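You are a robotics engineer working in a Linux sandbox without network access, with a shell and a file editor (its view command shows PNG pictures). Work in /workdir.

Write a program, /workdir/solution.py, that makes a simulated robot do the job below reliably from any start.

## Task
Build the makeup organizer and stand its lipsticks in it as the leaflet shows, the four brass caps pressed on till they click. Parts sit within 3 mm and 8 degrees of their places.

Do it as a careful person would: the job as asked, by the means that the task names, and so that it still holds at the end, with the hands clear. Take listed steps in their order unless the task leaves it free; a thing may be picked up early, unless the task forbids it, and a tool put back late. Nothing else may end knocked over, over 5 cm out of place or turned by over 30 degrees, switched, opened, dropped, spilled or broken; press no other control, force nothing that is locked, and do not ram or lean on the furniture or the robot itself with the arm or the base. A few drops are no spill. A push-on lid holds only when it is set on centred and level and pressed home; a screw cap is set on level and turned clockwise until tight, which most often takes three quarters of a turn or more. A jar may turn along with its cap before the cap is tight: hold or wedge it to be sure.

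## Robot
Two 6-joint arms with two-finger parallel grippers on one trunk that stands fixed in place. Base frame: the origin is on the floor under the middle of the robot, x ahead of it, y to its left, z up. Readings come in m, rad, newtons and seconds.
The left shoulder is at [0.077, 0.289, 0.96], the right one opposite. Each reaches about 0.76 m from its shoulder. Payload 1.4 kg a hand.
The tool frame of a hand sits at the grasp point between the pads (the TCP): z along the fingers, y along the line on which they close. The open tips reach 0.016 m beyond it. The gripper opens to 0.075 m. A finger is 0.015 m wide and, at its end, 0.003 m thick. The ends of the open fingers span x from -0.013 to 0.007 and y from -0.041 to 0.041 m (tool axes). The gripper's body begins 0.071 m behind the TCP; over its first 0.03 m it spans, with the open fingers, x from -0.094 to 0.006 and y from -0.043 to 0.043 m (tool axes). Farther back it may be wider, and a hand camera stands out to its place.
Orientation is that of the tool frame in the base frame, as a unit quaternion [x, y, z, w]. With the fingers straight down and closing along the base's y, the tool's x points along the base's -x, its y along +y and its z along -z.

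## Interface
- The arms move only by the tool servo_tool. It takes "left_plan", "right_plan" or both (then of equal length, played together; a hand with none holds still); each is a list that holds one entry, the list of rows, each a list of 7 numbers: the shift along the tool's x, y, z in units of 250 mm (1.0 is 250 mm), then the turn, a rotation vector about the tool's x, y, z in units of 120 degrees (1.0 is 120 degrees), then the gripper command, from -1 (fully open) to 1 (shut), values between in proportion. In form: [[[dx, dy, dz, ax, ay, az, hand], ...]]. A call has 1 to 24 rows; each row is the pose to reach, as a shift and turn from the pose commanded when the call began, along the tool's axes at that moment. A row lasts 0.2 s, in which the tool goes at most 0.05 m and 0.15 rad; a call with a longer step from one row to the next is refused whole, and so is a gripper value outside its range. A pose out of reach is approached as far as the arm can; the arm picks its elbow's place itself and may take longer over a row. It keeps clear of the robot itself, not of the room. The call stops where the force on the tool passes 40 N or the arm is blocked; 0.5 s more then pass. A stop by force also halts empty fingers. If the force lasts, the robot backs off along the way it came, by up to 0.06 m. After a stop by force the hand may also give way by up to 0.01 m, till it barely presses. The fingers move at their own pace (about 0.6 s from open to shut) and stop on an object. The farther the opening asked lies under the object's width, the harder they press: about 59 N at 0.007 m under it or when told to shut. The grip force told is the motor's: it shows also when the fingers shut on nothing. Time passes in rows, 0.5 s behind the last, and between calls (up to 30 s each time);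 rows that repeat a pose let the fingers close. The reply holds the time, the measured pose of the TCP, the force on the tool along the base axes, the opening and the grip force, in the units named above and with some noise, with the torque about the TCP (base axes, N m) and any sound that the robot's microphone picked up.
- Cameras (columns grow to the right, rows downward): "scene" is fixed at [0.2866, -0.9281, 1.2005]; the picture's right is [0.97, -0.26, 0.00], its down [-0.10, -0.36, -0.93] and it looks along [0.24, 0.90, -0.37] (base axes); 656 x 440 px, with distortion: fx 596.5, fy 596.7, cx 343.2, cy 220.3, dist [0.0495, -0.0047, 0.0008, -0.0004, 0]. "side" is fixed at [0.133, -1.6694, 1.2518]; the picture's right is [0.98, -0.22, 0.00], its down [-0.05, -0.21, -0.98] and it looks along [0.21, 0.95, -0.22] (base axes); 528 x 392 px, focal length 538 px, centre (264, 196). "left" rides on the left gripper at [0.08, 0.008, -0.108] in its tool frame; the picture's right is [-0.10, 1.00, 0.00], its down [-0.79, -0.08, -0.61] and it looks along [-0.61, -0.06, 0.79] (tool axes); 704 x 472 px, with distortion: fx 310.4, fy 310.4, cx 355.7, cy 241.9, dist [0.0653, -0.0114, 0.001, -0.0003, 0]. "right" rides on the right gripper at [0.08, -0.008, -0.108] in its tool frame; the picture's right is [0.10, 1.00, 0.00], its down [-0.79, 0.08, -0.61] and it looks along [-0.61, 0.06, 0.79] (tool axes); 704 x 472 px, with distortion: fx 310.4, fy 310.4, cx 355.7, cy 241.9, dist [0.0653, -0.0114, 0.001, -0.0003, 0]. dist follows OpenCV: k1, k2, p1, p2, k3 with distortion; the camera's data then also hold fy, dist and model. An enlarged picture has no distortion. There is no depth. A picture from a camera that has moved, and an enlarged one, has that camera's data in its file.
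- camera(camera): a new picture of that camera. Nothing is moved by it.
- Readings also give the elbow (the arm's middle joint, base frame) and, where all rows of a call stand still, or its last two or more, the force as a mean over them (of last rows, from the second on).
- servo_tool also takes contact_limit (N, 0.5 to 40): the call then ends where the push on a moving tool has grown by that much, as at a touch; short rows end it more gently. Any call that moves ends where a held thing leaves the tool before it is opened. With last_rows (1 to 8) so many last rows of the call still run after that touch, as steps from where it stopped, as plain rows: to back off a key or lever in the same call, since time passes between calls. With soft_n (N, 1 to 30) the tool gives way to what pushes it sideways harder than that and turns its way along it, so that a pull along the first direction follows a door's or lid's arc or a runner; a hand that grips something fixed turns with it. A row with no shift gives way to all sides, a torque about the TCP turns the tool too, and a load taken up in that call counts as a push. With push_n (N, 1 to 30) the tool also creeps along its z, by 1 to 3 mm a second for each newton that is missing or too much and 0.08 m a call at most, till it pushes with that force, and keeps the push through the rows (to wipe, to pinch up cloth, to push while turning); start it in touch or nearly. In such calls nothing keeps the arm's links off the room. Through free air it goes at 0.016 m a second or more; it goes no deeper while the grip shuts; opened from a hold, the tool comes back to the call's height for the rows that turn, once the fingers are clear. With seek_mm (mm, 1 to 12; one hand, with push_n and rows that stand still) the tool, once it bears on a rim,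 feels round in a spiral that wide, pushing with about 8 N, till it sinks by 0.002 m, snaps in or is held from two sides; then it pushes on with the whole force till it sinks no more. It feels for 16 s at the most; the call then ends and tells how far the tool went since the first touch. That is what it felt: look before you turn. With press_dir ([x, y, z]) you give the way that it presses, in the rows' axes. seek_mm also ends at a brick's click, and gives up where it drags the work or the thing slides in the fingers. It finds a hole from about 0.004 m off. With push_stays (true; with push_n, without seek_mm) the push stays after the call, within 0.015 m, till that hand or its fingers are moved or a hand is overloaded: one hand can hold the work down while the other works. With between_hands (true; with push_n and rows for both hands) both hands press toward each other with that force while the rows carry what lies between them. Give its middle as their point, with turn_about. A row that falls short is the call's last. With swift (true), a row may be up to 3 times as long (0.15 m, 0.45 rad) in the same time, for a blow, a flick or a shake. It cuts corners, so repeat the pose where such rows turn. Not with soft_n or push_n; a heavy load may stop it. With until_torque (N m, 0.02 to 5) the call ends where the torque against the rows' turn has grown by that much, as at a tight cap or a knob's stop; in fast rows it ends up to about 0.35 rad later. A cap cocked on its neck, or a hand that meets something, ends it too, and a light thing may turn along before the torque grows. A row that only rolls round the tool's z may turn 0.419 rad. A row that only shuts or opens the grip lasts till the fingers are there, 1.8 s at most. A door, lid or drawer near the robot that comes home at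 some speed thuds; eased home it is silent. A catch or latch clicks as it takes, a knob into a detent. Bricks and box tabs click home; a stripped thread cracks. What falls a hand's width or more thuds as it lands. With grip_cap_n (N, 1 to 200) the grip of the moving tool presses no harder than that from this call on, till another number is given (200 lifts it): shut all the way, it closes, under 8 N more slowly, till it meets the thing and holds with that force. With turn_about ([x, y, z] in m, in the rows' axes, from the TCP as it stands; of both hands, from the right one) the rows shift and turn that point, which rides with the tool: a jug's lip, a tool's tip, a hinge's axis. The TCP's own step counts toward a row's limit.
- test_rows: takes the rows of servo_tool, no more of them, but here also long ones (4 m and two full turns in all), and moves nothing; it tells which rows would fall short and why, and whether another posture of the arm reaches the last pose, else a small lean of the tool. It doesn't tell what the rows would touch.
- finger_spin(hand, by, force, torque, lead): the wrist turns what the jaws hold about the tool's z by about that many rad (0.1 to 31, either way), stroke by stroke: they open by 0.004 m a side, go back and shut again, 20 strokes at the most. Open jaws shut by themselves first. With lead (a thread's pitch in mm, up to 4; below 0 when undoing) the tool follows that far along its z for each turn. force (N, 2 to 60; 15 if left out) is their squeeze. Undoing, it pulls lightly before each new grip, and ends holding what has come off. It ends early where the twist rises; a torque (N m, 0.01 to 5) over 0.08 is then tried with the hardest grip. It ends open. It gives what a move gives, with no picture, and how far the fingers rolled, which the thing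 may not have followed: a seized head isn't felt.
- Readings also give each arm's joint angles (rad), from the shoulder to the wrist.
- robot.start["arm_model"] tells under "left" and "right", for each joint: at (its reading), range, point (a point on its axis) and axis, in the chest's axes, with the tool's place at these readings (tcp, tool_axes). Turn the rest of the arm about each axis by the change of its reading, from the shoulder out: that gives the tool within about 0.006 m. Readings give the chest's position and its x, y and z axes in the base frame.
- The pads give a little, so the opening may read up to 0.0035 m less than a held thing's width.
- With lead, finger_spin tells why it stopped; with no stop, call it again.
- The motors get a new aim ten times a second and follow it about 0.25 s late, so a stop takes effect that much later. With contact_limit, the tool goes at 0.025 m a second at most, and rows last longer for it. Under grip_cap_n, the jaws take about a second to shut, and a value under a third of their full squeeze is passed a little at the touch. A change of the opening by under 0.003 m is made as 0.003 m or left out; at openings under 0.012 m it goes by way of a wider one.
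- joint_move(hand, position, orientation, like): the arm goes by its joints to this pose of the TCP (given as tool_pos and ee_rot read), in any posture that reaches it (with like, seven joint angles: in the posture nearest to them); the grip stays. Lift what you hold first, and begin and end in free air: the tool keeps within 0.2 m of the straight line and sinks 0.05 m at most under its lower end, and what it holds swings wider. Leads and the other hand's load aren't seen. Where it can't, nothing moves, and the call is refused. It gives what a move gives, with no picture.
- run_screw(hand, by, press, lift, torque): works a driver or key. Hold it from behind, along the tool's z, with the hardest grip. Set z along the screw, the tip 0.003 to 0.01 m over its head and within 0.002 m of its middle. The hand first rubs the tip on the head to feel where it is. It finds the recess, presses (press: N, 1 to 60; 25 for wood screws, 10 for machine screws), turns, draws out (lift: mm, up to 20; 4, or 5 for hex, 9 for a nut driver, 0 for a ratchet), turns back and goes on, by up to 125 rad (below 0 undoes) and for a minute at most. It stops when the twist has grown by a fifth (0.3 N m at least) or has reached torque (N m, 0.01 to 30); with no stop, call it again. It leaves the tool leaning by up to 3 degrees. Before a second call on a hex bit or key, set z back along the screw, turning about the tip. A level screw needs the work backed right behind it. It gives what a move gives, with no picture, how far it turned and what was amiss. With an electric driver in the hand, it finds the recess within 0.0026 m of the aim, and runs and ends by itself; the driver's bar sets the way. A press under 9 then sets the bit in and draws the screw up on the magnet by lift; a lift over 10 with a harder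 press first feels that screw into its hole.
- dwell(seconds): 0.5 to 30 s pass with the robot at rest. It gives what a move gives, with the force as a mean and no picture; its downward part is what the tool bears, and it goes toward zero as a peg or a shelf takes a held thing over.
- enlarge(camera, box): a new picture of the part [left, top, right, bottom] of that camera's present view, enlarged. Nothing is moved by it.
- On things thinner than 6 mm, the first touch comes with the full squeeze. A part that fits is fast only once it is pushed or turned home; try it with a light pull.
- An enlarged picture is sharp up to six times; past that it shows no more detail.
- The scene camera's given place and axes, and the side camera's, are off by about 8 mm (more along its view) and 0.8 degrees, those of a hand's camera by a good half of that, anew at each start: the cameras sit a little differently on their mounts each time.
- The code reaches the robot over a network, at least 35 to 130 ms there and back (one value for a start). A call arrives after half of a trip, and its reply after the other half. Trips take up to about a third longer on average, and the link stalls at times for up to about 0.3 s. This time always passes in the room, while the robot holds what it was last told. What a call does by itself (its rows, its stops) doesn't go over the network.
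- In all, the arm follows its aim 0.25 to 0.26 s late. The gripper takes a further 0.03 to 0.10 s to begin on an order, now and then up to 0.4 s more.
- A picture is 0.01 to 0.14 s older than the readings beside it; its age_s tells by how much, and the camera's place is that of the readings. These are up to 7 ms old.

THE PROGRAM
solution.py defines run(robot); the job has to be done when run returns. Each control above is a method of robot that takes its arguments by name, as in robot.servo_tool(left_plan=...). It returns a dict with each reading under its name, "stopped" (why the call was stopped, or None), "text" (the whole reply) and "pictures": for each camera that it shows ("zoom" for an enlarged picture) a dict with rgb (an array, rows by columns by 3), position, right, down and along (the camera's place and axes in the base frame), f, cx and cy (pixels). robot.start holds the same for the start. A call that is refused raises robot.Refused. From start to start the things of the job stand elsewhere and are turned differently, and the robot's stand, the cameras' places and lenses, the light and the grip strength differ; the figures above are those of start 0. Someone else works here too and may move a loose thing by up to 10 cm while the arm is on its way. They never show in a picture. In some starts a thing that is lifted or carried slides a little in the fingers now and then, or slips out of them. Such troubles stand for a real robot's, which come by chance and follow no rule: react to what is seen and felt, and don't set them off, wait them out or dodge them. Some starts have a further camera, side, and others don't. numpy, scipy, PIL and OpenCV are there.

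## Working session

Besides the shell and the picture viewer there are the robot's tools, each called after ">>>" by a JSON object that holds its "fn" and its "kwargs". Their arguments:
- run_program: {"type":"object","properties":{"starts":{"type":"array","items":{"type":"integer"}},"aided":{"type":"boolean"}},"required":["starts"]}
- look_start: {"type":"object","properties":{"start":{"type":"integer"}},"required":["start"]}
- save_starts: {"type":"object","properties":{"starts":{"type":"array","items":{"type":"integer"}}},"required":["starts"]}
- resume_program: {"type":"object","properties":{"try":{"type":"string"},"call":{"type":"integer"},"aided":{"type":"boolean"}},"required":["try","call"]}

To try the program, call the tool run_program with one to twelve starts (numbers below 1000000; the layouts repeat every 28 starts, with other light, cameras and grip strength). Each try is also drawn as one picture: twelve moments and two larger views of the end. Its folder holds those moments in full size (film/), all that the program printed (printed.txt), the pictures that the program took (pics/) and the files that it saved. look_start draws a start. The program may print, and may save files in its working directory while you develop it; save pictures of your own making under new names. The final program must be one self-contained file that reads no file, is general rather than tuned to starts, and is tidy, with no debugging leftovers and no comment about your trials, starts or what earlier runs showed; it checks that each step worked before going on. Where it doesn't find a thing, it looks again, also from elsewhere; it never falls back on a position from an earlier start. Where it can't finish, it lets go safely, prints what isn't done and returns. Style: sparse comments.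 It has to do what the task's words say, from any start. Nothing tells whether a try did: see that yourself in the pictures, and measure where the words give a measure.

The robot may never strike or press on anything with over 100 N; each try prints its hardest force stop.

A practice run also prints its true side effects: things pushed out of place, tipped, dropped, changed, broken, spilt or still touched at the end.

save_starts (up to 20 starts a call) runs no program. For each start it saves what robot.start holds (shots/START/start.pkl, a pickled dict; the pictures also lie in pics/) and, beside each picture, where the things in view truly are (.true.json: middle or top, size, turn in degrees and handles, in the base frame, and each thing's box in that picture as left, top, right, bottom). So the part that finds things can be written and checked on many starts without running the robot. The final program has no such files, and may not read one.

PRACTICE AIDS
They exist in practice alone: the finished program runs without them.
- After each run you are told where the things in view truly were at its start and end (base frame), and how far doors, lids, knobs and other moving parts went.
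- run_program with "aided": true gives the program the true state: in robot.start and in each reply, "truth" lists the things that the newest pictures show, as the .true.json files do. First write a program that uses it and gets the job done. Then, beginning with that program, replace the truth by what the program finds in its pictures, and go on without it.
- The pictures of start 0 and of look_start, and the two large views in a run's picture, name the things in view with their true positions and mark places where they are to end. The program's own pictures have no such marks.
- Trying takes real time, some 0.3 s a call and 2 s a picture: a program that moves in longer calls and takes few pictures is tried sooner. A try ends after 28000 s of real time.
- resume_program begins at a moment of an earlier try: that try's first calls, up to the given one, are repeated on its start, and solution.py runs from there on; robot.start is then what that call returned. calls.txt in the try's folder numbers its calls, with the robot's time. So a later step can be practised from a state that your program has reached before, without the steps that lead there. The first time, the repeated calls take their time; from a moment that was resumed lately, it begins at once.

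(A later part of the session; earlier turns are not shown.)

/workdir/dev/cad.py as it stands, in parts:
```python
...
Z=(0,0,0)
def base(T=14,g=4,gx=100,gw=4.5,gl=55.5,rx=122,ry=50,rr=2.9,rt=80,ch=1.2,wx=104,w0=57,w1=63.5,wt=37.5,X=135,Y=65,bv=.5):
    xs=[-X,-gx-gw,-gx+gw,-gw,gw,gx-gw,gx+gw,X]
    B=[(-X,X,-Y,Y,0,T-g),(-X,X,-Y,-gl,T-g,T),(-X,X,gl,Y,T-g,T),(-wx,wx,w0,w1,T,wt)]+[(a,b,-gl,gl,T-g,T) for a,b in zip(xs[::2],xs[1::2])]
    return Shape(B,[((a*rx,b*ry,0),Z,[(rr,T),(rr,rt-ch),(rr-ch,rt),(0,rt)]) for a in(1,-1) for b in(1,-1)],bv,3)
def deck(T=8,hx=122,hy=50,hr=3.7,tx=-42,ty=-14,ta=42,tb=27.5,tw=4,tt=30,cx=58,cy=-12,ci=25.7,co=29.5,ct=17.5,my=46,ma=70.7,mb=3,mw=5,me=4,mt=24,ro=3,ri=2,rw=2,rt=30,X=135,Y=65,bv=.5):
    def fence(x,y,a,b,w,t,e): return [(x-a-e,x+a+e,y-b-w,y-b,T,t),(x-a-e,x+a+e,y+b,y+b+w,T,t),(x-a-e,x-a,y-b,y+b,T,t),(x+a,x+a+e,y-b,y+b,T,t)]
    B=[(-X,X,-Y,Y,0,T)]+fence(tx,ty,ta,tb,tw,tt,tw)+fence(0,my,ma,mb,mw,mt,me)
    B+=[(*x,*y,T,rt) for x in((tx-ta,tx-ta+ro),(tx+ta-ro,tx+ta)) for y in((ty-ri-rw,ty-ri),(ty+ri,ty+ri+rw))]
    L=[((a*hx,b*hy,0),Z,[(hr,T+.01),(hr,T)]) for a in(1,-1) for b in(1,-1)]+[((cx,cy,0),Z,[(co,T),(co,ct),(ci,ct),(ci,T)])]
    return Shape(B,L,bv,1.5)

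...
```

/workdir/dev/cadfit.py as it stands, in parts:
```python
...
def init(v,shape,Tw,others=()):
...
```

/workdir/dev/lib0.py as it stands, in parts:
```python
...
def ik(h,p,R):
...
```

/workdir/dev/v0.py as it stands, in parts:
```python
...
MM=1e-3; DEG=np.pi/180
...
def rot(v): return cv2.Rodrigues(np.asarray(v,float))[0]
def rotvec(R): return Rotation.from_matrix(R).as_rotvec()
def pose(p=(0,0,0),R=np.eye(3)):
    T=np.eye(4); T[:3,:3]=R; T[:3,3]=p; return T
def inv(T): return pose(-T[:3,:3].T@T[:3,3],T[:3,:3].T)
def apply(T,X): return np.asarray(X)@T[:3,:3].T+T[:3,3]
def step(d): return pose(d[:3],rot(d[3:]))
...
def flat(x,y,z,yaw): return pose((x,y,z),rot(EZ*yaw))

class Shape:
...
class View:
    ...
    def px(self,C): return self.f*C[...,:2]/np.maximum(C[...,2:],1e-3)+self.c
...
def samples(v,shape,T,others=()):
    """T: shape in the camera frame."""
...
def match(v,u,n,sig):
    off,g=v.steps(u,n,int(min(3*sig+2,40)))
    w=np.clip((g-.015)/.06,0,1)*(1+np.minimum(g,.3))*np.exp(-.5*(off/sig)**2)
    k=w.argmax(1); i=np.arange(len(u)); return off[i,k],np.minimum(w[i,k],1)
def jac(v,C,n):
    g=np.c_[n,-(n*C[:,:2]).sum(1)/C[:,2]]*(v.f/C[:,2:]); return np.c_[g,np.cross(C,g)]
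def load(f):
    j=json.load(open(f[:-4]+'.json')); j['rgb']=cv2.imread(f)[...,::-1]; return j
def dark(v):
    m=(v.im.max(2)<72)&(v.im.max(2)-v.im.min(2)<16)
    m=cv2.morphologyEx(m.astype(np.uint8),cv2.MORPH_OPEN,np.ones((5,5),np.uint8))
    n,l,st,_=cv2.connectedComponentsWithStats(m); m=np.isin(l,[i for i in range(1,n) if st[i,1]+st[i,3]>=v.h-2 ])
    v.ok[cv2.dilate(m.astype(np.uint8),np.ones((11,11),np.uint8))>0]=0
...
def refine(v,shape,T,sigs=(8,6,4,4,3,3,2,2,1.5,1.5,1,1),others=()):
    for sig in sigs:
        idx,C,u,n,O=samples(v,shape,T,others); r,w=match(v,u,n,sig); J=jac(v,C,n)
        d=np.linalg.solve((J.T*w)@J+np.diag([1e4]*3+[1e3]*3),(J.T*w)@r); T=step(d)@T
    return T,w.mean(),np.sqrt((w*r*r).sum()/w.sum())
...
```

```bash
cd /workdir; python3 - <<'E'
s=open('dev/cad.py').read()
s=s.replace("T=14,g=4,gx=100,gw=4.5,gl=55.5,rx=122,ry=50,rr=2.9,rt=80,ch=1.2,wx=104,w0=57,w1=63.5,wt=37.5","T=14,g=4,gx=100,gw=4.5,gl=55.4,rx=122,ry=50,rr=2.9,rt=80,ch=1.2,wx=104,w0=57,w1=63.5,wt=37.5,z0=2.7").replace("(-X,X,-Y,Y,0,T-g)","(-X,X,-Y,Y,z0,T-g)")
s=s.replace("T=8,hx=122,hy=50,hr=3.7,tx=-42,ty=-14,ta=42,tb=27.5,tw=4,tt=30,cx=58,cy=-12,ci=25.7,co=29.5,ct=17.5,my=46,ma=70.7,mb=3,mw=5,me=4,mt=24,ro=3,ri=2,rw=2,rt=30","T=8,hx=122,hy=50,hr=3.6,tx=-42,ty=-14,ta=41.8,tb=27.3,tw=4.2,tt=30,cx=58,cy=-12,ci=25.7,co=29.4,ct=17.6,my=46,ma=70.7,mb=2.8,mw=5.3,me=4.1,mt=24,ro=2.8,ri=1.85,rw=2.2,rt=29.3").replace("Shape(B,L,bv,1.5)","Shape(B,L,bv,3)")
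open('dev/cad.py','w').write(s)
E
cat > dev/calib1.py <<'E'
import sys,glob,pickle; sys.path.insert(0,'/workdir/dev')
from cadfit import *
cv2.setNumThreads(1)
SB,SD=cad.base(),cad.deck()
for d in sys.argv[1:]:
    L=pickle.load(open(d+'/log.pkl','rb')); fs=sorted(f for f in glob.glob(d+'/pics/*.png') if '/000_' not in f)
    tr={}
    for l in L:
        for t in l[2].get('truth',[]): tr[t['name']]=t
    out=[];k=0
    for n,kw,r,p,_ in L:
        if 'left_tool_pos' in r: last=r
        if n!='camera': continue
        h=kw['camera']; v=View(load(fs[k])); k+=1; dark(v)
        assert np.allclose(v.T[:3,3],p[h]['position'])
        for name,S in(('organizer base',SB),('organizer deck',SD)):
            t=tr[name]; Tw=flat(*t['centre'][:2],.74,t['yaw']*DEG); C=(inv(v.T)@Tw)[:3,3]; u=v.px(C)
            if not(C[2]>0 and 150<u[0]<550 and 40<u[1]<260): continue
            T=init(v,S,Tw)
            if T is None: continue
            T,a,b=refine(v,S,T,(6,4,3,3,2,2,1.5,1,1,1))
            idx,C,u,nn,O=samples(v,S,T); rr,w=match(v,u,nn,1); J=jac(v,C,nn)
            out.append(dict(h=h,name=name,Tw=Tw,T=T,Tn=v.T,H=(J.T*w)@J,a=a,b=b,q=np.array(last[h+'_joint angles'])[[0,1,3,4,5,6]],f=fs[k-1],gap=last[h+'_finger_gap'],last=last))
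    pickle.dump(out,open(d+'/cal.pkl','wb')); print(d,len(out),np.round([o['b'] for o in out],2))
E
time (OMP_NUM_THREADS=1 python3 dev/calib1.py runs/007_start0 runs/007_start3 & OMP_NUM_THREADS=1 python3 dev/calib1.py runs/007_start4 runs/007_start15; wait)
```

```text
runs/007_start4 78 [0.33 0.33 0.34 0.32 0.35 0.31 0.33 0.33 0.45 0.27 0.34 0.43 0.66 0.33 0.9  0.8  0.37 0.41 0.36 0.34 0.34 0.34 0.32 0.39 0.37 0.26 0.44 0.38 0.31 0.3  0.41 0.32 0.37 0.37 0.37 0.35 0.55 0.38 0.38
 0.56 0.36 0.42 0.39 0.77 0.47 0.72 0.36 0.66 0.32 0.46 0.38 0.4  0.34 0.37 0.38 0.38 0.36 0.39 0.66 0.45 0.43 0.43 0.61 0.36 0.59 0.37 0.38 0.35 0.61 0.33 0.68 0.34 0.7  0.31 0.69 0.58 0.36 0.45]
runs/007_start15 71 [0.33 0.32 0.33 0.29 0.34 0.31 0.32 0.34 0.4  0.42 0.27 0.35 0.39 0.36 0.35 0.36 0.38 0.36 0.36 0.36 0.39 0.42 0.41 0.37 0.34 0.32 0.3  0.3  0.37 0.32 0.49 0.36 0.32 0.34 0.39 0.33 0.33 0.3  0.34
 0.33 0.29 0.35 0.23 0.54 0.33 0.37 0.35 0.45 0.32 0.35 0.35 0.35 0.36 0.34 0.36 0.36 0.38 0.65 0.36 0.36 0.31 0.33 0.32 0.35 0.34 0.36 0.28 0.36 0.3  0.35 0.34]
runs/007_start0 90 [0.34 0.33 0.35 0.34 0.35 0.35 0.33 0.42 0.7  0.56 0.44 0.61 0.39 0.46 0.33 0.47 0.32 0.48 0.33 0.47 0.35 0.47 0.31 0.5  0.33 0.48 0.33 0.46 0.36 0.36 0.45 0.43 0.37 0.41 0.34 0.35 0.35 0.34 0.64
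 0.36 0.37 0.47 0.62 0.45 0.61 0.45 0.6  0.46 0.58 0.45 0.59 0.46 0.63 0.45 0.59 0.37 0.61 0.53 0.53 0.42 0.62 0.33 0.64 0.35 0.32 0.35 0.36 0.32 0.35 0.34 0.74 0.33 0.67 0.34 0.63 0.44 0.6  0.69
 0.35 0.37 0.48 0.68 0.53 0.56 0.53 0.37 0.7  0.36 0.62 0.49]
runs/007_start3 72 [0.45 0.47 0.42 0.44 0.42 0.43 0.45 0.34 0.43 0.3  0.34 0.37 0.55 0.39 0.49 0.48 0.49 0.46 0.48 0.46 0.48 0.33 0.27 0.37 0.37 0.4  0.33 0.35 0.34 0.44 0.34 0.34 0.37 0.37 0.38 0.39 0.4  0.39 0.38
 0.39 0.38 0.36 0.53 0.34 0.66 0.35 0.6  0.43 0.33 0.35 0.37 0.35 0.36 0.36 0.35 0.36 0.36 0.38 0.38 0.8  0.35 0.39 0.38 0.55 0.42 0.39 0.85 0.3  0.39 0.31 0.56 0.41]
real	3m40.519s
user	6m33.368s
sys	0m29.441s
```

```bash
cd /workdir; cat > dev/calib2.py <<'E'
import sys,glob,pickle; sys.path.insert(0,'/workdir/dev')
from v0 import *
from lib0 import ik
from scipy.optimize import least_squares
MOUNT={}
for h in('left','right'):
    M=[]
    for s in range(40):
        st=pickle.load(open(f'/workdir/shots/{s}/start.pkl','rb')); m=st['arm_model'][h]; p=st['pictures'][h]
        C=np.array(st['chest axes']).T
        Tt=pose(C@m['tcp']+st['chest position'],C@np.array(m['tool_axes']).T)
        M.append(inv(Tt)@pose(p['position'],np.c_[p['right'],p['down'],p['along']]))
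    T=np.mean(M,0); T[:3,:3]=Rotation.from_matrix(T[:3,:3]).as_matrix(); MOUNT[h]=T
    if __name__=='__main__': print(h,T[:3].round(5),np.std(M,0)[:3,3])
PT=np.array([[0,0,0],[.02,0,0],[.02,0,.264],[.265,0,.324],[.265,0,.25],[.265,0,.25]]); Q0=np.array([0,0,1,1,1,0])*np.pi/2
def fk(h,q):
    s=1 if h=='left' else -1
    A=np.array([[0,0,-s],[0,1,0],[0,1,0],[0,1,0],[s,0,0],[0,0,s]],float); T=pose([.06,.3*s,.96]); P=[];W=[]
    for a,p,x in zip(A,PT,q-Q0):
        P.append(apply(T,p)); W.append(T[:3,:3]@a); R=rot(a*x); T=T@pose(p-R@p,R)
    return T@pose([.221,0,.0837],np.diag([-1.,1,-1])),np.array(P),np.array(W)
def grav(h,q):
    T,P,W=fk(h,q); com=[(P[1]+P[2])/2,(P[2]+P[3])/2,P[4],apply(T,[-.044,0,-.11])]; m=[1.3,1.0,.5,.9]; first=[1,2,3,5]
    return np.array([sum(W[j]@np.cross(c-P[j],[0,0,-9.81*k]) for c,k,f in zip(com,m,first) if f>=j) for j in range(6)])
if __name__=='__main__':
  for d in sorted(glob.glob('/workdir/runs/007*')):
    O=pickle.load(open(d+'/cal.pkl','rb'))
    for h in('left','right'):
        o=[x for x in O if x['h']==h and x['b']<.5]
        for x in o:
            Tt=x['Tn']@inv(MOUNT[h]); x['qq']=ik(h,Tt[:3,3],Tt[:3,:3])[0]; x['g']=grav(h,x['qq']); x['Tt']=Tt
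        for mode in (0,1,2):
          def res(p,raw=False):
            R=[]
            for x in o:
                dq=p[:6]+(p[18:24]*x['g'] if mode==1 else 0)
                Tt=fk(h,x['qq']+dq)[0]@inv(fk(h,x['qq'])[0])@x['Tt']
                if mode==2: Tt=step(p[24:30])@Tt
                k=12 if 'base' in x['name'] else 15
                Tw=x['Tw']@flat(p[k],p[k+1],0,p[k+2])
                E=inv(x['T'])@inv(Tt@MOUNT[h]@step(p[6:12]))@Tw
                Rw=Tw[:3,:3]; R.append(np.r_[Rw@E[:3,3]/MM,Rw@rotvec(E[:3,:3])/DEG*3])
            if raw: return np.array(R)
            return np.r_[np.ravel(R),p[:6]/.05,p[6:9]/.004,p[9:12]/.008,p[12:18]/np.tile([.0005,.0005,.006],2),p[18:]/.05]
          r=least_squares(res,np.zeros(30),loss='soft_l1',x_scale=.01); p=r.x; R=res(p,True)
          print(d[-7:],h,mode,len(o),'off',(p[:6]/DEG).round(1),'mnt',(p[6:9]/MM).round(1),(p[9:12]/DEG).round(1),'flex' ,(p[18:24]/MM).round(1) if mode==1 else (p[24:30]/MM).round(1),'mad',(np.median(abs(R),0)*1.48/[1,1,1,3,3,3]).round(2))
E
time python3 dev/calib2.py
```

```text
left [[-0.0976 -0.787  -0.6092  0.0797]
 [ 0.9952 -0.0773 -0.0596  0.0078]
 [-0.0002 -0.6122  0.7907 -0.1081]] [0.0006 0.0005 0.0007]
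right [[ 0.0974 -0.787  -0.6092  0.0798]
 [ 0.9952  0.0769  0.0597 -0.0078]
 [-0.0001 -0.6122  0.7907 -0.1078]] [0.0003 0.0002 0.0004]
_start0 left 0 37 off [ 0.5  0.1  0.4 -2.2  0.5 -2.3] mnt [-3.1  2.3 -2.3] [-0.5 -0.   0.1] flex [0. 0. 0. 0. 0. 0.] mad [0.74 1.47 0.6  0.28 0.13 0.18]
_start0 left 1 37 off [ 0.6 -1.1  1.1 -2.2  0.6 -2.2] mnt [-3.3  1.8 -1.9] [-0.5 -0.   0.1] flex [-0.   1.   0.3 -4.4 11.6  0. ] mad [0.67 1.23 0.8  0.22 0.15 0.17]
_start0 left 2 37 off [ 0.2  0.6 -0.2 -2.1  0.4 -2.4] mnt [-2.   4.3  0.1] [-0.2 -0.2 -0. ] flex [-2.5  4.1 -3.5  4.5 -7.2 -2.6] mad [0.3  1.04 0.46 0.18 0.08 0.19]
_start0 right 0 26 off [ 0.1 -0.8  1.1 -5.8 -1.2 -1.1] mnt [-4.8  4.6 -3.6] [-0.   0.2  0.3] flex [0. 0. 0. 0. 0. 0.] mad [1.06 1.43 0.51 0.17 0.16 0.2 ]
_start0 right 1 26 off [ 0.1 -2.9  1.8 -5.8 -1.3 -1.1] mnt [-4.3  2.1 -2.6] [-0.2  0.2  0.2] flex [-0.   1.8  1.7  1.9 22.   0. ] mad [1.12 1.43 0.76 0.16 0.21 0.23]
_start0 right 2 26 off [ 0.3  0.6 -0.4 -5.6 -1.3 -0.5] mnt [-4.7  2.7 -0.2] [0.  0.2 0.3] flex [-16.1 -15.5   0.7  -7.5  -8.8  -0.4] mad [0.73 1.89 0.24 0.07 0.08 0.18]
start15 left 0 35 off [ 0.3  1.  -0.7  1.2  1.7  1.2] mnt [-3.5  2.7 -5.3] [ 0.5 -0.2 -0.1] flex [0. 0. 0. 0. 0. 0.] mad [0.91 2.09 0.93 0.29 0.17 0.18]
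start15 left 1 35 off [ 0.3  0.4 -0.5  1.3  1.6  1.2] mnt [-3.4  0.6 -2.9] [ 0.4 -0.2 -0.1] flex [ 0.   0.5 -1.  10.6 19.7  0. ] mad [1.05 1.76 0.85 0.32 0.16 0.19]
start15 left 2 35 off [ 0.   1.4 -0.6  1.6  1.3  1.3] mnt [-3.4  3.4 -5.5] [ 0.6 -0.1 -0. ] flex [ 19.3  -0.4  -5.1  -0.3 -18.9  -6. ] mad [0.99 1.38 0.59 0.11 0.09 0.17]
start15 right 0 34 off [-0.2  0.7 -0.9  2.9  0.2 -2.1] mnt [0.8 4.9 9.2] [-0.   0.1 -0. ] flex [0. 0. 0. 0. 0. 0.] mad [0.88 1.46 0.78 0.17 0.11 0.15]
start15 right 1 34 off [-0.3  2.  -1.2  2.9  0.2 -2.3] mnt [0.7 4.2 9.5] [-0.   0.2  0. ] flex [-0.  -1.  -3.  16.3 -6.3  0. ] mad [0.81 1.12 0.73 0.13 0.09 0.15]
start15 right 2 34 off [-0.2  0.4  0.3  2.4  0.  -2. ] mnt [0.8 5.8 7.1] [-0.   0.1  0. ] flex [16.9 -0.9 -1.7 -1.8 -7.8  2.1] mad [0.61 1.18 0.6  0.11 0.09 0.16]
_start3 left 0 33 off [-0.5 -0.   0.3  0.9 -0.9  1.5] mnt [-3.6  0.5  4.2] [-0.1 -0.2 -0.1] flex [0. 0. 0. 0. 0. 0.] mad [0.7  1.59 0.78 0.52 0.2  0.19]
_start3 left 1 33 off [-0.5  0.6 -0.4  1.  -0.9  1.4] mnt [-3.9  0.6  4.1] [-0.2 -0.2 -0.1] flex [ 0.  -0.7  1.1  0.9 -3.4  0. ] mad [0.69 1.72 0.71 0.53 0.2  0.19]
_start3 left 2 33 off [-0.2  1.1 -0.1  0.9 -1.   1.7] mnt [-3.   3.   2.5] [ 0.  -0.4 -0.2] flex [ 19.4   5.   -5.1   1.9 -18.2  -1.4] mad [0.6  2.16 0.54 0.05 0.08 0.2 ]
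_start3 right 0 31 off [ 0.1  0.1  0.4 -0.7  0.6  2. ] mnt [ -0.6   5.7 -10.2] [-0.5  0.1  0.1] flex [0. 0. 0. 0. 0. 0.] mad [1.02 1.48 0.72 0.1  0.15 0.23]
_start3 right 1 31 off [ 0.1 -0.5 -0.4 -0.7  0.6  2. ] mnt [-0.7  5.1 -9.4] [-0.5  0.1  0.1] flex [0.  0.7 3.4 1.2 6.  0. ] mad [1.06 1.66 0.72 0.09 0.12 0.23]
_start3 right 2 31 off [ 0.3  0.1  0.3 -0.9  0.4  2.3] mnt [-1.   5.1 -8.7] [-0.5  0.1  0.2] flex [  1.  -15.1  -0.2  -8.9  -1.8   5. ] mad [0.86 1.71 0.54 0.07 0.06 0.21]
_start4 left 0 29 off [ 0.6  0.5  0.2 -1.9  0.8 -3.3] mnt [ -1.6  -0.3 -21.2] [-0.2 -0.2 -0. ] flex [0. 0. 0. 0. 0. 0.] mad [1.02 1.46 0.71 0.2  0.13 0.23]
_start4 left 1 29 off [ 0.7 -1.  -0.4 -1.7  0.7 -3.3] mnt [ -1.6  -2.  -18.7] [-0.2 -0.2 -0. ] flex [ 0.   1.3  4.3 -1.2 23.5  0. ] mad [1.01 1.64 0.43 0.15 0.14 0.19]
_start4 left 2 29 off [ 0.2  0.9 -0.9 -1.3  0.5 -3.3] mnt [ -0.8  -0.1 -20.1] [-0.1 -0.2 -0. ] flex [-4.7  1.6 -3.5  3.3 -3.3 -1.4] mad [0.77 1.16 0.37 0.22 0.06 0.23]
_start4 right 0 33 off [ 0.3 -0.1  0.2 -0.6  0.2 -1.7] mnt [ 2.   0.9 -2.8] [-0.5 -0.2 -0.3] flex [0. 0. 0. 0. 0. 0.] mad [0.94 1.37 0.86 0.16 0.1  0.15]
_start4 right 1 33 off [ 0.2 -1.1  0.3 -0.6  0.2 -1.8] mnt [ 2.1 -0.1 -1.4] [-0.5 -0.1 -0.2] flex [0.  1.2 0.5 5.2 6.2 0. ] mad [0.7  1.09 0.31 0.19 0.12 0.17]
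_start4 right 2 33 off [ 0.   0.9 -0.3 -0.8  0.  -1.7] mnt [ 1.7  0.9 -1.9] [-0.4 -0.1 -0.2] flex [  5.9  -2.    0.2  -1.1 -10.8   1.8] mad [0.86 1.29 0.6  0.17 0.05 0.16]
real	2m43.923s
user	2m43.729s
sys	0m0.228s
```

```bash
cd /workdir; cat > dev/calib3.py <<'E'
from calib2 import *
def skew(v): return np.cross(np.eye(3),v)
def J6(h,q):
    T,P,W=fk(h,q); return np.c_[np.cross(P,W),W].T
def Ad(T): return np.block([[T[:3,:3],skew(T[:3,3])@T[:3,:3]],[np.zeros((3,3)),T[:3,:3]]])
D=[]
for d in sorted(glob.glob('/workdir/runs/007*')):
    O=pickle.load(open(d+'/cal.pkl','rb')); L=pickle.load(open(d+'/log.pkl','rb'))
    for h in('left','right'):
        hist={}; prev=None; play=np.zeros(6); Hq=[]
        for n,kw,r,p,_ in L:
            if 'left_tool_pos' in r:
                q=np.array(r[h+'_joint angles'])[[0,1,3,4,5,6]]; Hq.append(q); hist[r['time_s']]=list(Hq)
        o=[x for x in O if x['h']==h and x['b']<.48]
        for x in o:
            Tt=x['Tn']@inv(MOUNT[h]); x['qq']=ik(h,Tt[:3,3],Tt[:3,:3])[0]; x['g']=grav(h,x['qq']); x['Tt']=Tt
            H=np.array(hist[x['last']['time_s']]); s=np.zeros(6)
            for dq in np.diff(H,axis=0): s=np.clip(s+dq/.005,-1,1)
            x['s']=s
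        D.append((d,h,o))
pickle.dump(D,open('/tmp/D.pkl','wb'))
def run(terms,show=False):
    # per-arm: offsets 6, mount 6, objects 6, base tilt 3 ; shared: terms
    ns=sum({'flex':5,'back':6,'gsign':6,'tilt':1,'dim':2}[t] for t in terms); N=ns+21*len(D); p=np.zeros(N)
    sd=np.r_[[.05]*ns,np.tile(np.r_[[.05]*6,[.006]*3,[.008]*3,np.tile([.0005,.0005,.006],2),[1e-5]*3],len(D))]
    for it in range(4):
        A=np.diag(1/sd**2); g=-p/sd**2; RR=[]
        for k,(d,h,o) in enumerate(D):
            b=ns+21*k
            for x in o:
                M=np.zeros((6,N)); M[:,b:b+6]=np.eye(6); i=0
                for t in terms:
                    if t=='flex': M[1:,i:i+5]=np.diag(x['g'][1:]); i+=5
                    if t=='back': M[:,i:i+6]=np.diag(x['s']); i+=6
                    if t=='gsign': M[:,i:i+6]=np.diag(np.tanh(x['g']/.05)); i+=6
                q=x['qq']+M@p; Tt=fk(h,q)[0]@inv(fk(h,x['qq'])[0])@x['Tt']; Tc=Tt@MOUNT[h]@step(p[b+6:b+12])
                kk=b+(12 if 'base' in x['name'] else 15); Tw=x['Tw']@flat(p[kk],p[kk+1],0,p[kk+2])
                J=-J6(h,q)@M; J[:,b+6:b+12]-=Ad(Tc); J[:,kk:kk+3]+=Ad(Tw)[:,[0,1,5]]
                E=Tc@x['T']@inv(Tw); c=Tw[:3,3]; r=np.r_[apply(E,c)-c,rotvec(E[:3,:3])]; J=Ad(pose(-c))@J
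                w=1/np.r_[[MM]*3,[.25*DEG]*3]**2; w=w/(1+(w*r*r).sum()/20) if it else w
                A+=(J.T*w)@J; g+=(J.T*w)@r; RR.append((k,x,r,np.linalg.solve(Ad(pose(-c))@J6(h,q),r)))
        p+=np.linalg.solve(A,g)
    R=np.array([r[2] for r in RR]); print(terms,(p[:ns]/MM).round(1),'mad',(np.median(abs(R),0)*1.48/np.r_[[MM]*3,[DEG]*3]).round(2))
    if show:
        for k,(d,h,o) in enumerate(D): b=ns+21*k; print(d[-7:],h,(p[b:b+6]/DEG).round(1),(p[b+6:b+9]/MM).round(1),(p[b+9:b+12]/DEG).round(1))
    return RR
if __name__=='__main__':
    run([]);run(['flex']);run(['back']);RR=run(['flex','back'],True);run(['flex','back','gsign'])
    for k,x,r,rq in RR:
        if k in(1,) : print(x['f'][-13:-4],x['name'][-4:],x['s'].round(0).astype(int),(r[:3]/MM).round(1),(r[3:]/DEG).round(2),(rq/MM).round(0).astype(int))
E
cd dev; time OMP_NUM_THREADS=1 python3 calib3.py
```

```text
[] [] mad [1.08 1.73 0.89 0.21 0.15 0.18]
['flex'] [ 0.4 -0.9  3.8  8.4  0. ] mad [1.1  1.74 0.88 0.19 0.15 0.18]
['back'] [-2.  -0.4 -0.1 -0.1 -0.7 -0.5] mad [0.77 1.12 0.83 0.2  0.15 0.12]
['flex', 'back'] [ 0.5 -0.6  3.8  8.6  0.  -2.  -0.6 -0.1 -0.1 -0.5 -0.6] mad [0.76 1.15 0.78 0.18 0.15 0.11]
_start0 left [ 0.6 -0.6  0.9 -2.2  0.5 -2.3] [-2.8  0.8 -2.8] [-0.5  0.1  0.2]
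_start0 right [ 0.3 -3.4  5.7 -7.7 -1.3 -1.4] [-3.5  6.6 -9.7] [-0.1  0.4  0.3]
start15 left [ 0.3  0.7 -0.7  1.3  1.7  1.2] [-3.7  1.9 -4.2] [ 0.4 -0.1 -0.1]
start15 right [-0.3  0.9 -1.7  3.2  0.2 -2.2] [ 0.6  4.4 10.4] [ 0.   0.1 -0. ]
_start3 left [-0.4  0.  -0.1  1.2 -0.8  1.5] [-4.  -0.3  4.8] [-0.3 -0.1 -0.1]
_start3 right [ 0.1 -0.3  0.5 -0.6  0.6  2. ] [-0.8  5.1 -9.4] [-0.6  0.1  0.1]
_start4 left [ 0.7 -0.4  0.9 -1.9  0.8 -3.3] [ -1.4  -1.5 -19.3] [-0.1 -0.2 -0. ]
_start4 right [ 0.2 -0.4  0.3 -0.7  0.2 -1.8] [ 2.2  0.7 -2.6] [-0.5 -0.2 -0.2]
['flex', 'back', 'gsign'] [ 0.5 -1.   3.8  4.4  0.  -2.  -0.6 -0.1 -0.1 -0.5 -0.6  0.  -6.7 13.3  4.5  0.9  0. ] mad [0.77 1.1  0.74 0.18 0.14 0.11]
103_right base [ 1  1  0 -1 -1 -1] [ 2.2 -1.9 -0.2] [ 0.03  0.12 -0.17] [ -4  10 -15   8  -1  -1]
105_right base [ 1  1  1 -1 -1  1] [ 0.9  0.7 -0.2] [0.07 0.08 0.11] [  0   9 -12   6  -2  -2]
107_right base [-1  1  1  1 -1 -1] [1.4 0.5 0.1] [0.06 0.07 0.04] [  0   9 -14   6  -1   0]
110_right base [ 0  1 -1  1 -1 -1] [1.8 1.9 0.5] [0.09 0.13 0.22] [  2  17 -28  14  -2  -1]
112_right base [ 1 -1  1 -1  1  1] [ 0.   1.  -0.7] [0.07 0.08 0.13] [ 1  6 -5  2 -2 -1]
114_right base [-1  0 -1  1 -1 -1] [ 1.6 -0.1 -0.7] [ 0.06  0.13 -0.03] [ -1  10 -13   5  -1   0]
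116_right base [ 1  0 -1  1  1  1] [0.5 1.3 0.4] [0.07 0.2  0.15] [  1  11 -20  13  -2  -1]
120_right base [ 1  1 -1 -1  1  1] [0.8 3.5 1.5] [-0.01  0.42  0.05] [  3  23 -47  33  -2   4]
130_right base [-1  1  1 -1 -1  1] [-2.8  1.9 -1.2] [ 0.11  0.04 -0.02] [  4  -9  18 -12   0   6]
134_right base [-1  1 -1  1 -1 -1] [10.4  0.5  4.9] [ 0.3  -0.   -0.11] [  -3   69 -138   70   -5   -1]
137_right base [ 1 -1  1  0  1  1] [-0.2 -0.3  1.1] [-0.06 -0.   -0.05] [ 1 -2 -3  5  2  1]
140_right base [ 1 -1 -1  1  1  1] [ 0.2 -1.2  1. ] [-0.21  0.12 -0.05] [-1  2 -9 12  1 -1]
142_right base [-1 -1  1 -1 -1 -1] [-0.4 -0.8  0.2] [-0.09  0.11 -0.07] [ 0  0 -3  6  1  1]
144_right base [ 0 -1 -1  1 -1 -1] [-0.9  0.6  0.6] [-0.03  0.13  0.15] [ 0  0 -4  7 -2 -1]
146_right base [ 1 -1  0  0  1  1] [-0.4 -1.4  0.2] [-0.24  0.16 -0.06] [ 0  2 -7 10  2  0]
148_right base [-1 -1  1 -1 -1 -1] [-0.2 -1.4  0.6] [-0.06  0.1  -0.09] [-2 -2 -2  6  0  0]
151_right base [ 1  1 -1  1  1 -1] [ 0.1 -0.5  1.2] [-0.17  0.1   0.02] [  0   1 -10  11   1  -1]
157_right base [-1 -1 -1 -1 -1 -1] [-0.4  1.1 -0.5] [0.21 0.24 0.12] [-3  6 -7  4 -7 -2]
161_right base [ 1  0 -1 -1  1 -1] [ 3.9 -6.7 -0.7] [ 0.    0.25 -0.18] [-20   3  -5   5 -11 -13]
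164_right base [ 1  1 -1 -1  1  1] [5.4 1.3 3.7] [-0.22  0.15 -0.07] [ -6  27 -61  36  -2  -5]
171_right base [ 1  1 -1  1  1  1] [5.6 3.1 2.8] [-0.07  0.28  0.06] [ -5  36 -68  36  -4  -5]
174_right base [-1  1  1 -1 -1 -1] [-4.6  4.2 -0.3] [-0.01  0.02  0.18] [  9 -14  23 -12   3   6]
188_right base [-1 -1  1 -1 -1 -1] [-3.2 -1.4 -5.6] [ 0.12  0.11 -0.08] [ -3  -2  26 -23  -3  -1]
191_right base [ 1  1 -1  1  1  1] [-0.1 -1.5 -2.4] [0.03 0.17 0.15] [-6  3  3 -2 -6 -6]
real	0m10.389s
user	0m9.941s
sys	0m0.288s
```

```bash
cd /workdir; cat > dev/calib4.py <<'E'
from calib2 import *
D=pickle.load(open('/tmp/D.pkl','rb'))
def skew(v): return np.cross(np.eye(3),v)
def Ad(T): return np.block([[T[:3,:3],skew(T[:3,3])@T[:3,:3]],[np.zeros((3,3)),T[:3,:3]]])
def chain(h,q,e):
    s=1 if h=='left' else -1
    A=np.array([[0,0,-s],[0,1,0],[0,1,0],[0,1,0],[s,0,0],[0,0,s]],float); T=pose([.06,.3*s,.96]); J=[];W=[]
    for a,p,x,d in zip(A,PT,q-Q0,e):
        T=T@pose(p)@step(d)@pose(-p); J.append(Ad(T@pose(p))); W.append(J[-1][:,3:]@a)
        R=rot(a*x); T=T@pose(p-R@p,R)
    return T@pose([.221,0,.0837],np.diag([-1.,1,-1])),np.hstack(J),np.array(W).T
def run(sde,show=False,sflex=.05,label='',gain=1e-6):
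    ns=11; m=6+6+6+36+6; N=ns+m*len(D); p=np.zeros(N)
    sd=np.r_[[sflex]*5,[.01]*6,np.tile(np.r_[[.05]*6,[.006]*3,[.008]*3,np.tile([.0005,.0005,.006],2),np.ravel(sde)+1e-6,[gain]*6],len(D))]
    for it in range(4):
        A=np.diag(1/sd**2); g=-p/sd**2; RR=[]
        for k,(d,h,o) in enumerate(D):
            b=ns+m*k
            for x in o:
                M=np.zeros((6,N)); M[:,b:b+6]=np.eye(6); M[1:,:5]=np.diag(x['g'][1:]); M[:,5:11]=np.diag(x['s']); M[:,b+54:b+60]=np.diag(x['qq']-[0,.6,1.2,1,1.57,0])
                q=x['qq']+M@p; T1,Je,Jq=chain(h,q,p[b+18:b+54].reshape(6,6)); Tt=T1@inv(fk(h,x['qq'])[0])@x['Tt']; Tc=Tt@MOUNT[h]@step(p[b+6:b+12])
                kk=b+(12 if 'base' in x['name'] else 15); Tw=x['Tw']@flat(p[kk],p[kk+1],0,p[kk+2])
                J=-Jq@M; J[:,b+18:b+54]-=Je; J[:,b+6:b+12]-=Ad(Tc); J[:,kk:kk+3]+=Ad(Tw)[:,[0,1,5]]
                E=Tc@x['T']@inv(Tw); c=Tw[:3,3]; r=np.r_[apply(E,c)-c,rotvec(E[:3,:3])]; J=Ad(pose(-c))@J
                w=1/np.r_[[.7*MM]*3,[.2*DEG]*3]**2; w=w/(1+(w*r*r).sum()/20) if it else w
                A+=(J.T*w)@J; g+=(J.T*w)@r; RR.append(r)
        p+=np.linalg.solve(A,g)
    R=np.array(RR); print(label,(p[:ns]/MM).round(1),'mad',(np.median(abs(R),0)*1.48/np.r_[[MM]*3,[DEG]*3]).round(2),'p90',(np.percentile(abs(R),90,0)/np.r_[[MM]*3,[DEG]*3]).round(2))
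    if show:
        for k,(d,h,o) in enumerate(D):
            b=ns+m*k; print(d[-7:],h[0],(p[b:b+6]/DEG).round(1),(p[b+6:b+9]/MM).round(1),(p[b+18:b+54][np.ravel(sde)>0]/MM).round(0).astype(int),(p[b+54:b+60]*100).round(1) if gain>1e-5 else '')
Z=np.zeros((6,6))
run(Z,label='none')
run(Z,True,label='gain',gain=.03)
for j in range(6):
    e=Z.copy(); e[j,:3]=.015; run(e,label='trans%d'%j)
    e=Z.copy(); e[j,3:]=.02; run(e,label='rot%d'%j)
e=Z.copy(); e[:,:3]=.01; run(e,True,label='alltrans')
e[:,3:]=.01; run(e,label='all')
E
cd dev; time OMP_NUM_THREADS=1 python3 calib4.py
python3 - <<'E'
import cv2,numpy as np
ims=[]
for s in (0,3,4,15):
    ims.append(np.hstack([cv2.imread(f'/workdir/shots/{s}/pics/000_{h}.png')[160:472,100:660] for h in ('left','right')]))
cv2.imwrite('/tmp/a.png',np.vstack([np.hstack(ims[:2]),np.hstack(ims[2:])])[:,:,:])
E
```

```text
none [ 0.5 -0.5  4.   8.5  0.  -2.1 -0.6 -0.1 -0.1 -0.6 -0.6] mad [0.72 1.12 0.72 0.18 0.15 0.11] p90 [1.57 2.16 1.67 0.39 0.24 0.26]
gain [ 1.5  0.9  6.   6.5  0.  -2.2 -0.5 -0.1 -0.3 -0.7 -0.6] mad [0.62 0.78 0.61 0.17 0.13 0.13] p90 [1.2  1.71 1.02 0.34 0.26 0.27]
_start0 l [ 0.2 -2.2  2.  -3.   0.4 -2.4] [-3.7  1.4 -0.5] [] [ 1.2 -0.6 -0.7  0.6  0.1  0.3]
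_start0 r [-0.4 -5.3  5.9 -6.7 -1.3 -1.3] [-4.3  1.8 -2.3] [] [ 3.   1.7 -0.1  0.8 -0.7  0.6]
start15 l [ 0.5  0.1 -1.5  1.7  1.7  1.2] [-3.6 -0.  -2.8] [] [-0.8 -0.5 -0.1 -0.5 -0.6 -0.1]
start15 r [-0.1  1.1 -2.8  3.1  0.3 -2.2] [0.7 5.6 8.1] [] [-0.7 -1.4  0.5  0.3  0.3 -0.1]
_start3 l [-0.4  0.3 -1.5  1.2 -0.9  1.4] [-4.   1.   1.7] [] [-0.6 -1.3  0.8  1.   0.4 -0.5]
_start3 r [-0.2 -1.2  0.4 -0.8  0.6  1.9] [-0.9  4.4 -8.1] [] [ 0.7 -0.4 -0.3 -0.1  0.2 -0. ]
_start4 l [ 0.4 -1.6  1.  -1.9  0.7 -3.4] [ -0.9  -2.8 -17. ] [] [ 1.1  0.3 -0.   0.2 -0.2  0.1]
_start4 r [ 0.1 -1.   0.1 -0.8  0.2 -1.8] [ 2.2  0.8 -2.4] [] [ 0.2 -0.3  0.1  0.4 -0.  -0. ]
trans0 [ 0.6  0.7  4.5  5.3  0.  -2.2 -0.6 -0.1 -0.2 -0.7 -0.8] mad [0.52 0.82 0.64 0.15 0.11 0.12] p90 [1.11 1.64 1.22 0.35 0.21 0.25]
rot0 [ 0.5 -0.2  3.3 14.7  0.  -2.  -0.7 -0.1 -0.1 -0.6 -0.3] mad [0.62 0.82 0.53 0.1  0.09 0.11] p90 [1.28 2.01 1.13 0.2  0.17 0.24]
trans1 [ 0.7  0.5  3.4  6.   0.  -2.2 -0.5 -0.1 -0.3 -0.6 -0.7] mad [0.6  1.06 0.67 0.17 0.11 0.11] p90 [1.42 2.17 1.23 0.35 0.21 0.26]
rot1 [ 0.5 -0.6  4.1  8.8  0.  -2.  -0.6 -0.1 -0.1 -0.5 -0.5] mad [0.73 1.12 0.73 0.17 0.14 0.12] p90 [1.47 2.18 1.59 0.4  0.24 0.24]
trans2 [ 0.5 -1.2  5.8  7.4  0.  -2.1 -0.6 -0.1 -0.2 -0.5 -0.6] mad [0.69 1.06 0.76 0.16 0.11 0.11] p90 [1.42 2.06 1.72 0.35 0.21 0.26]
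rot2 [ 0.5 -0.3  3.5  8.6  0.  -2.1 -0.5 -0.1 -0.1 -0.5 -0.6] mad [0.64 1.07 0.71 0.18 0.13 0.11] p90 [1.52 2.26 1.49 0.36 0.23 0.24]
trans3 [ 0.7  1.4  2.5  7.8  0.  -2.1 -0.5 -0.1 -0.1 -0.6 -0.6] mad [0.65 1.11 0.6  0.16 0.12 0.11] p90 [1.34 2.2  1.27 0.35 0.22 0.26]
rot3 [ 0.5 -0.7  4.6  7.9  0.  -2.1 -0.6 -0.1 -0.2 -0.6 -0.6] mad [0.7  1.04 0.7  0.18 0.14 0.13] p90 [1.52 2.28 1.63 0.35 0.22 0.25]
trans4 [ 0.7 -1.2  7.1  5.9  0.  -2.1 -0.5 -0.2 -0.3 -0.6 -0.7] mad [0.63 1.01 0.73 0.15 0.11 0.12] p90 [1.31 2.26 1.54 0.34 0.2  0.26]
rot4 [ 0.5 -1.1  5.3  8.1  0.  -2.1 -0.6 -0.2 -0.2 -0.6 -0.7] mad [0.64 1.1  0.75 0.16 0.12 0.11] p90 [1.37 2.06 1.54 0.35 0.22 0.26]
trans5 [ 0.5 -1.3  5.8  6.8  0.  -2.1 -0.6 -0.2 -0.3 -0.6 -0.7] mad [0.61 0.99 0.74 0.13 0.1  0.12] p90 [1.38 2.08 1.6  0.34 0.2  0.26]
rot5 [ 0.5 -0.6  4.   8.1  0.  -2.1 -0.6 -0.1 -0.1 -0.6 -0.6] mad [0.65 1.09 0.71 0.18 0.15 0.12] p90 [1.52 2.15 1.65 0.37 0.24 0.23]
alltrans [ 0.8  0.8  4.8  5.5  0.  -2.2 -0.5 -0.  -0.2 -0.8 -0.8] mad [0.48 0.73 0.56 0.13 0.09 0.12] p90 [1.03 1.59 0.92 0.33 0.18 0.25]
_start0 l [ 0.3 -0.6 -0.7 -1.4  0.6 -2.5] [-2.4  1.5  1.1] [-10   1   0   5   0   0   0   0  -2   0   0  -2   0   0   0   0  -2   0] 
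_start0 r [ 0.1 -1.  -1.5 -3.7 -1.  -0.9] [-4.8  2.8  0.2] [-19  -7   0  -1   0   0   1   0  -2   1   0  -6   0   0  -3   0   3   4] 
start15 l [ 0.4  0.3 -0.3  0.7  1.7  1.2] [-3.4 -0.2 -1.8] [ 7  0  0 -4  0  0  2  0  1  1  0  3 -2  0  1 -2 -1  4] 
start15 r [ 0.  -0.2  0.4  1.8  0.3 -2.1] [0.9 6.8 6. ] [11  0 -1 -1  0 -1 -2  0  0  1  0  4  0  0 -1  0  1 -1] 
_start3 l [-0.2 -0.7  0.5  0.9 -0.8  1.4] [-3.8  0.5  0.8] [ 6  2  0  2  0  0 -3  0  0  0  0  1  0  0 -4  0 -2 -1] 
_start3 r [ 0.5 -0.3 -0.2 -0.5  0.8  2. ] [-1.3  0.4 -2.5] [-3 -8  0  7  0  0  0  0 -1 -1  0 -1  0  0  2  0  3  6] 
_start4 l [ 0.3 -0.2 -0.7 -1.2  0.8 -3.4] [ -0.4  -7.8 -10.3] [-8  0  0  3  0  0  1  0  1  0  0 -1 -1  0  0 -1 -1  9] 
_start4 r [ 0.  -0.4 -0.5 -0.5  0.2 -1.8] [ 1.8 -0.3 -1.2] [-1  1  0  0  0  0  0  0  1 -1  0  0 -1  0 -2 -1  1  2] 
all [ 0.7  0.4  4.2 15.5  0.  -2.2 -0.6 -0.  -0.1 -0.7 -0.6] mad [0.42 0.63 0.32 0.06 0.07 0.09] p90 [0.93 1.39 0.49 0.12 0.11 0.19]
real	0m41.987s
user	0m41.653s
sys	0m0.284s
```

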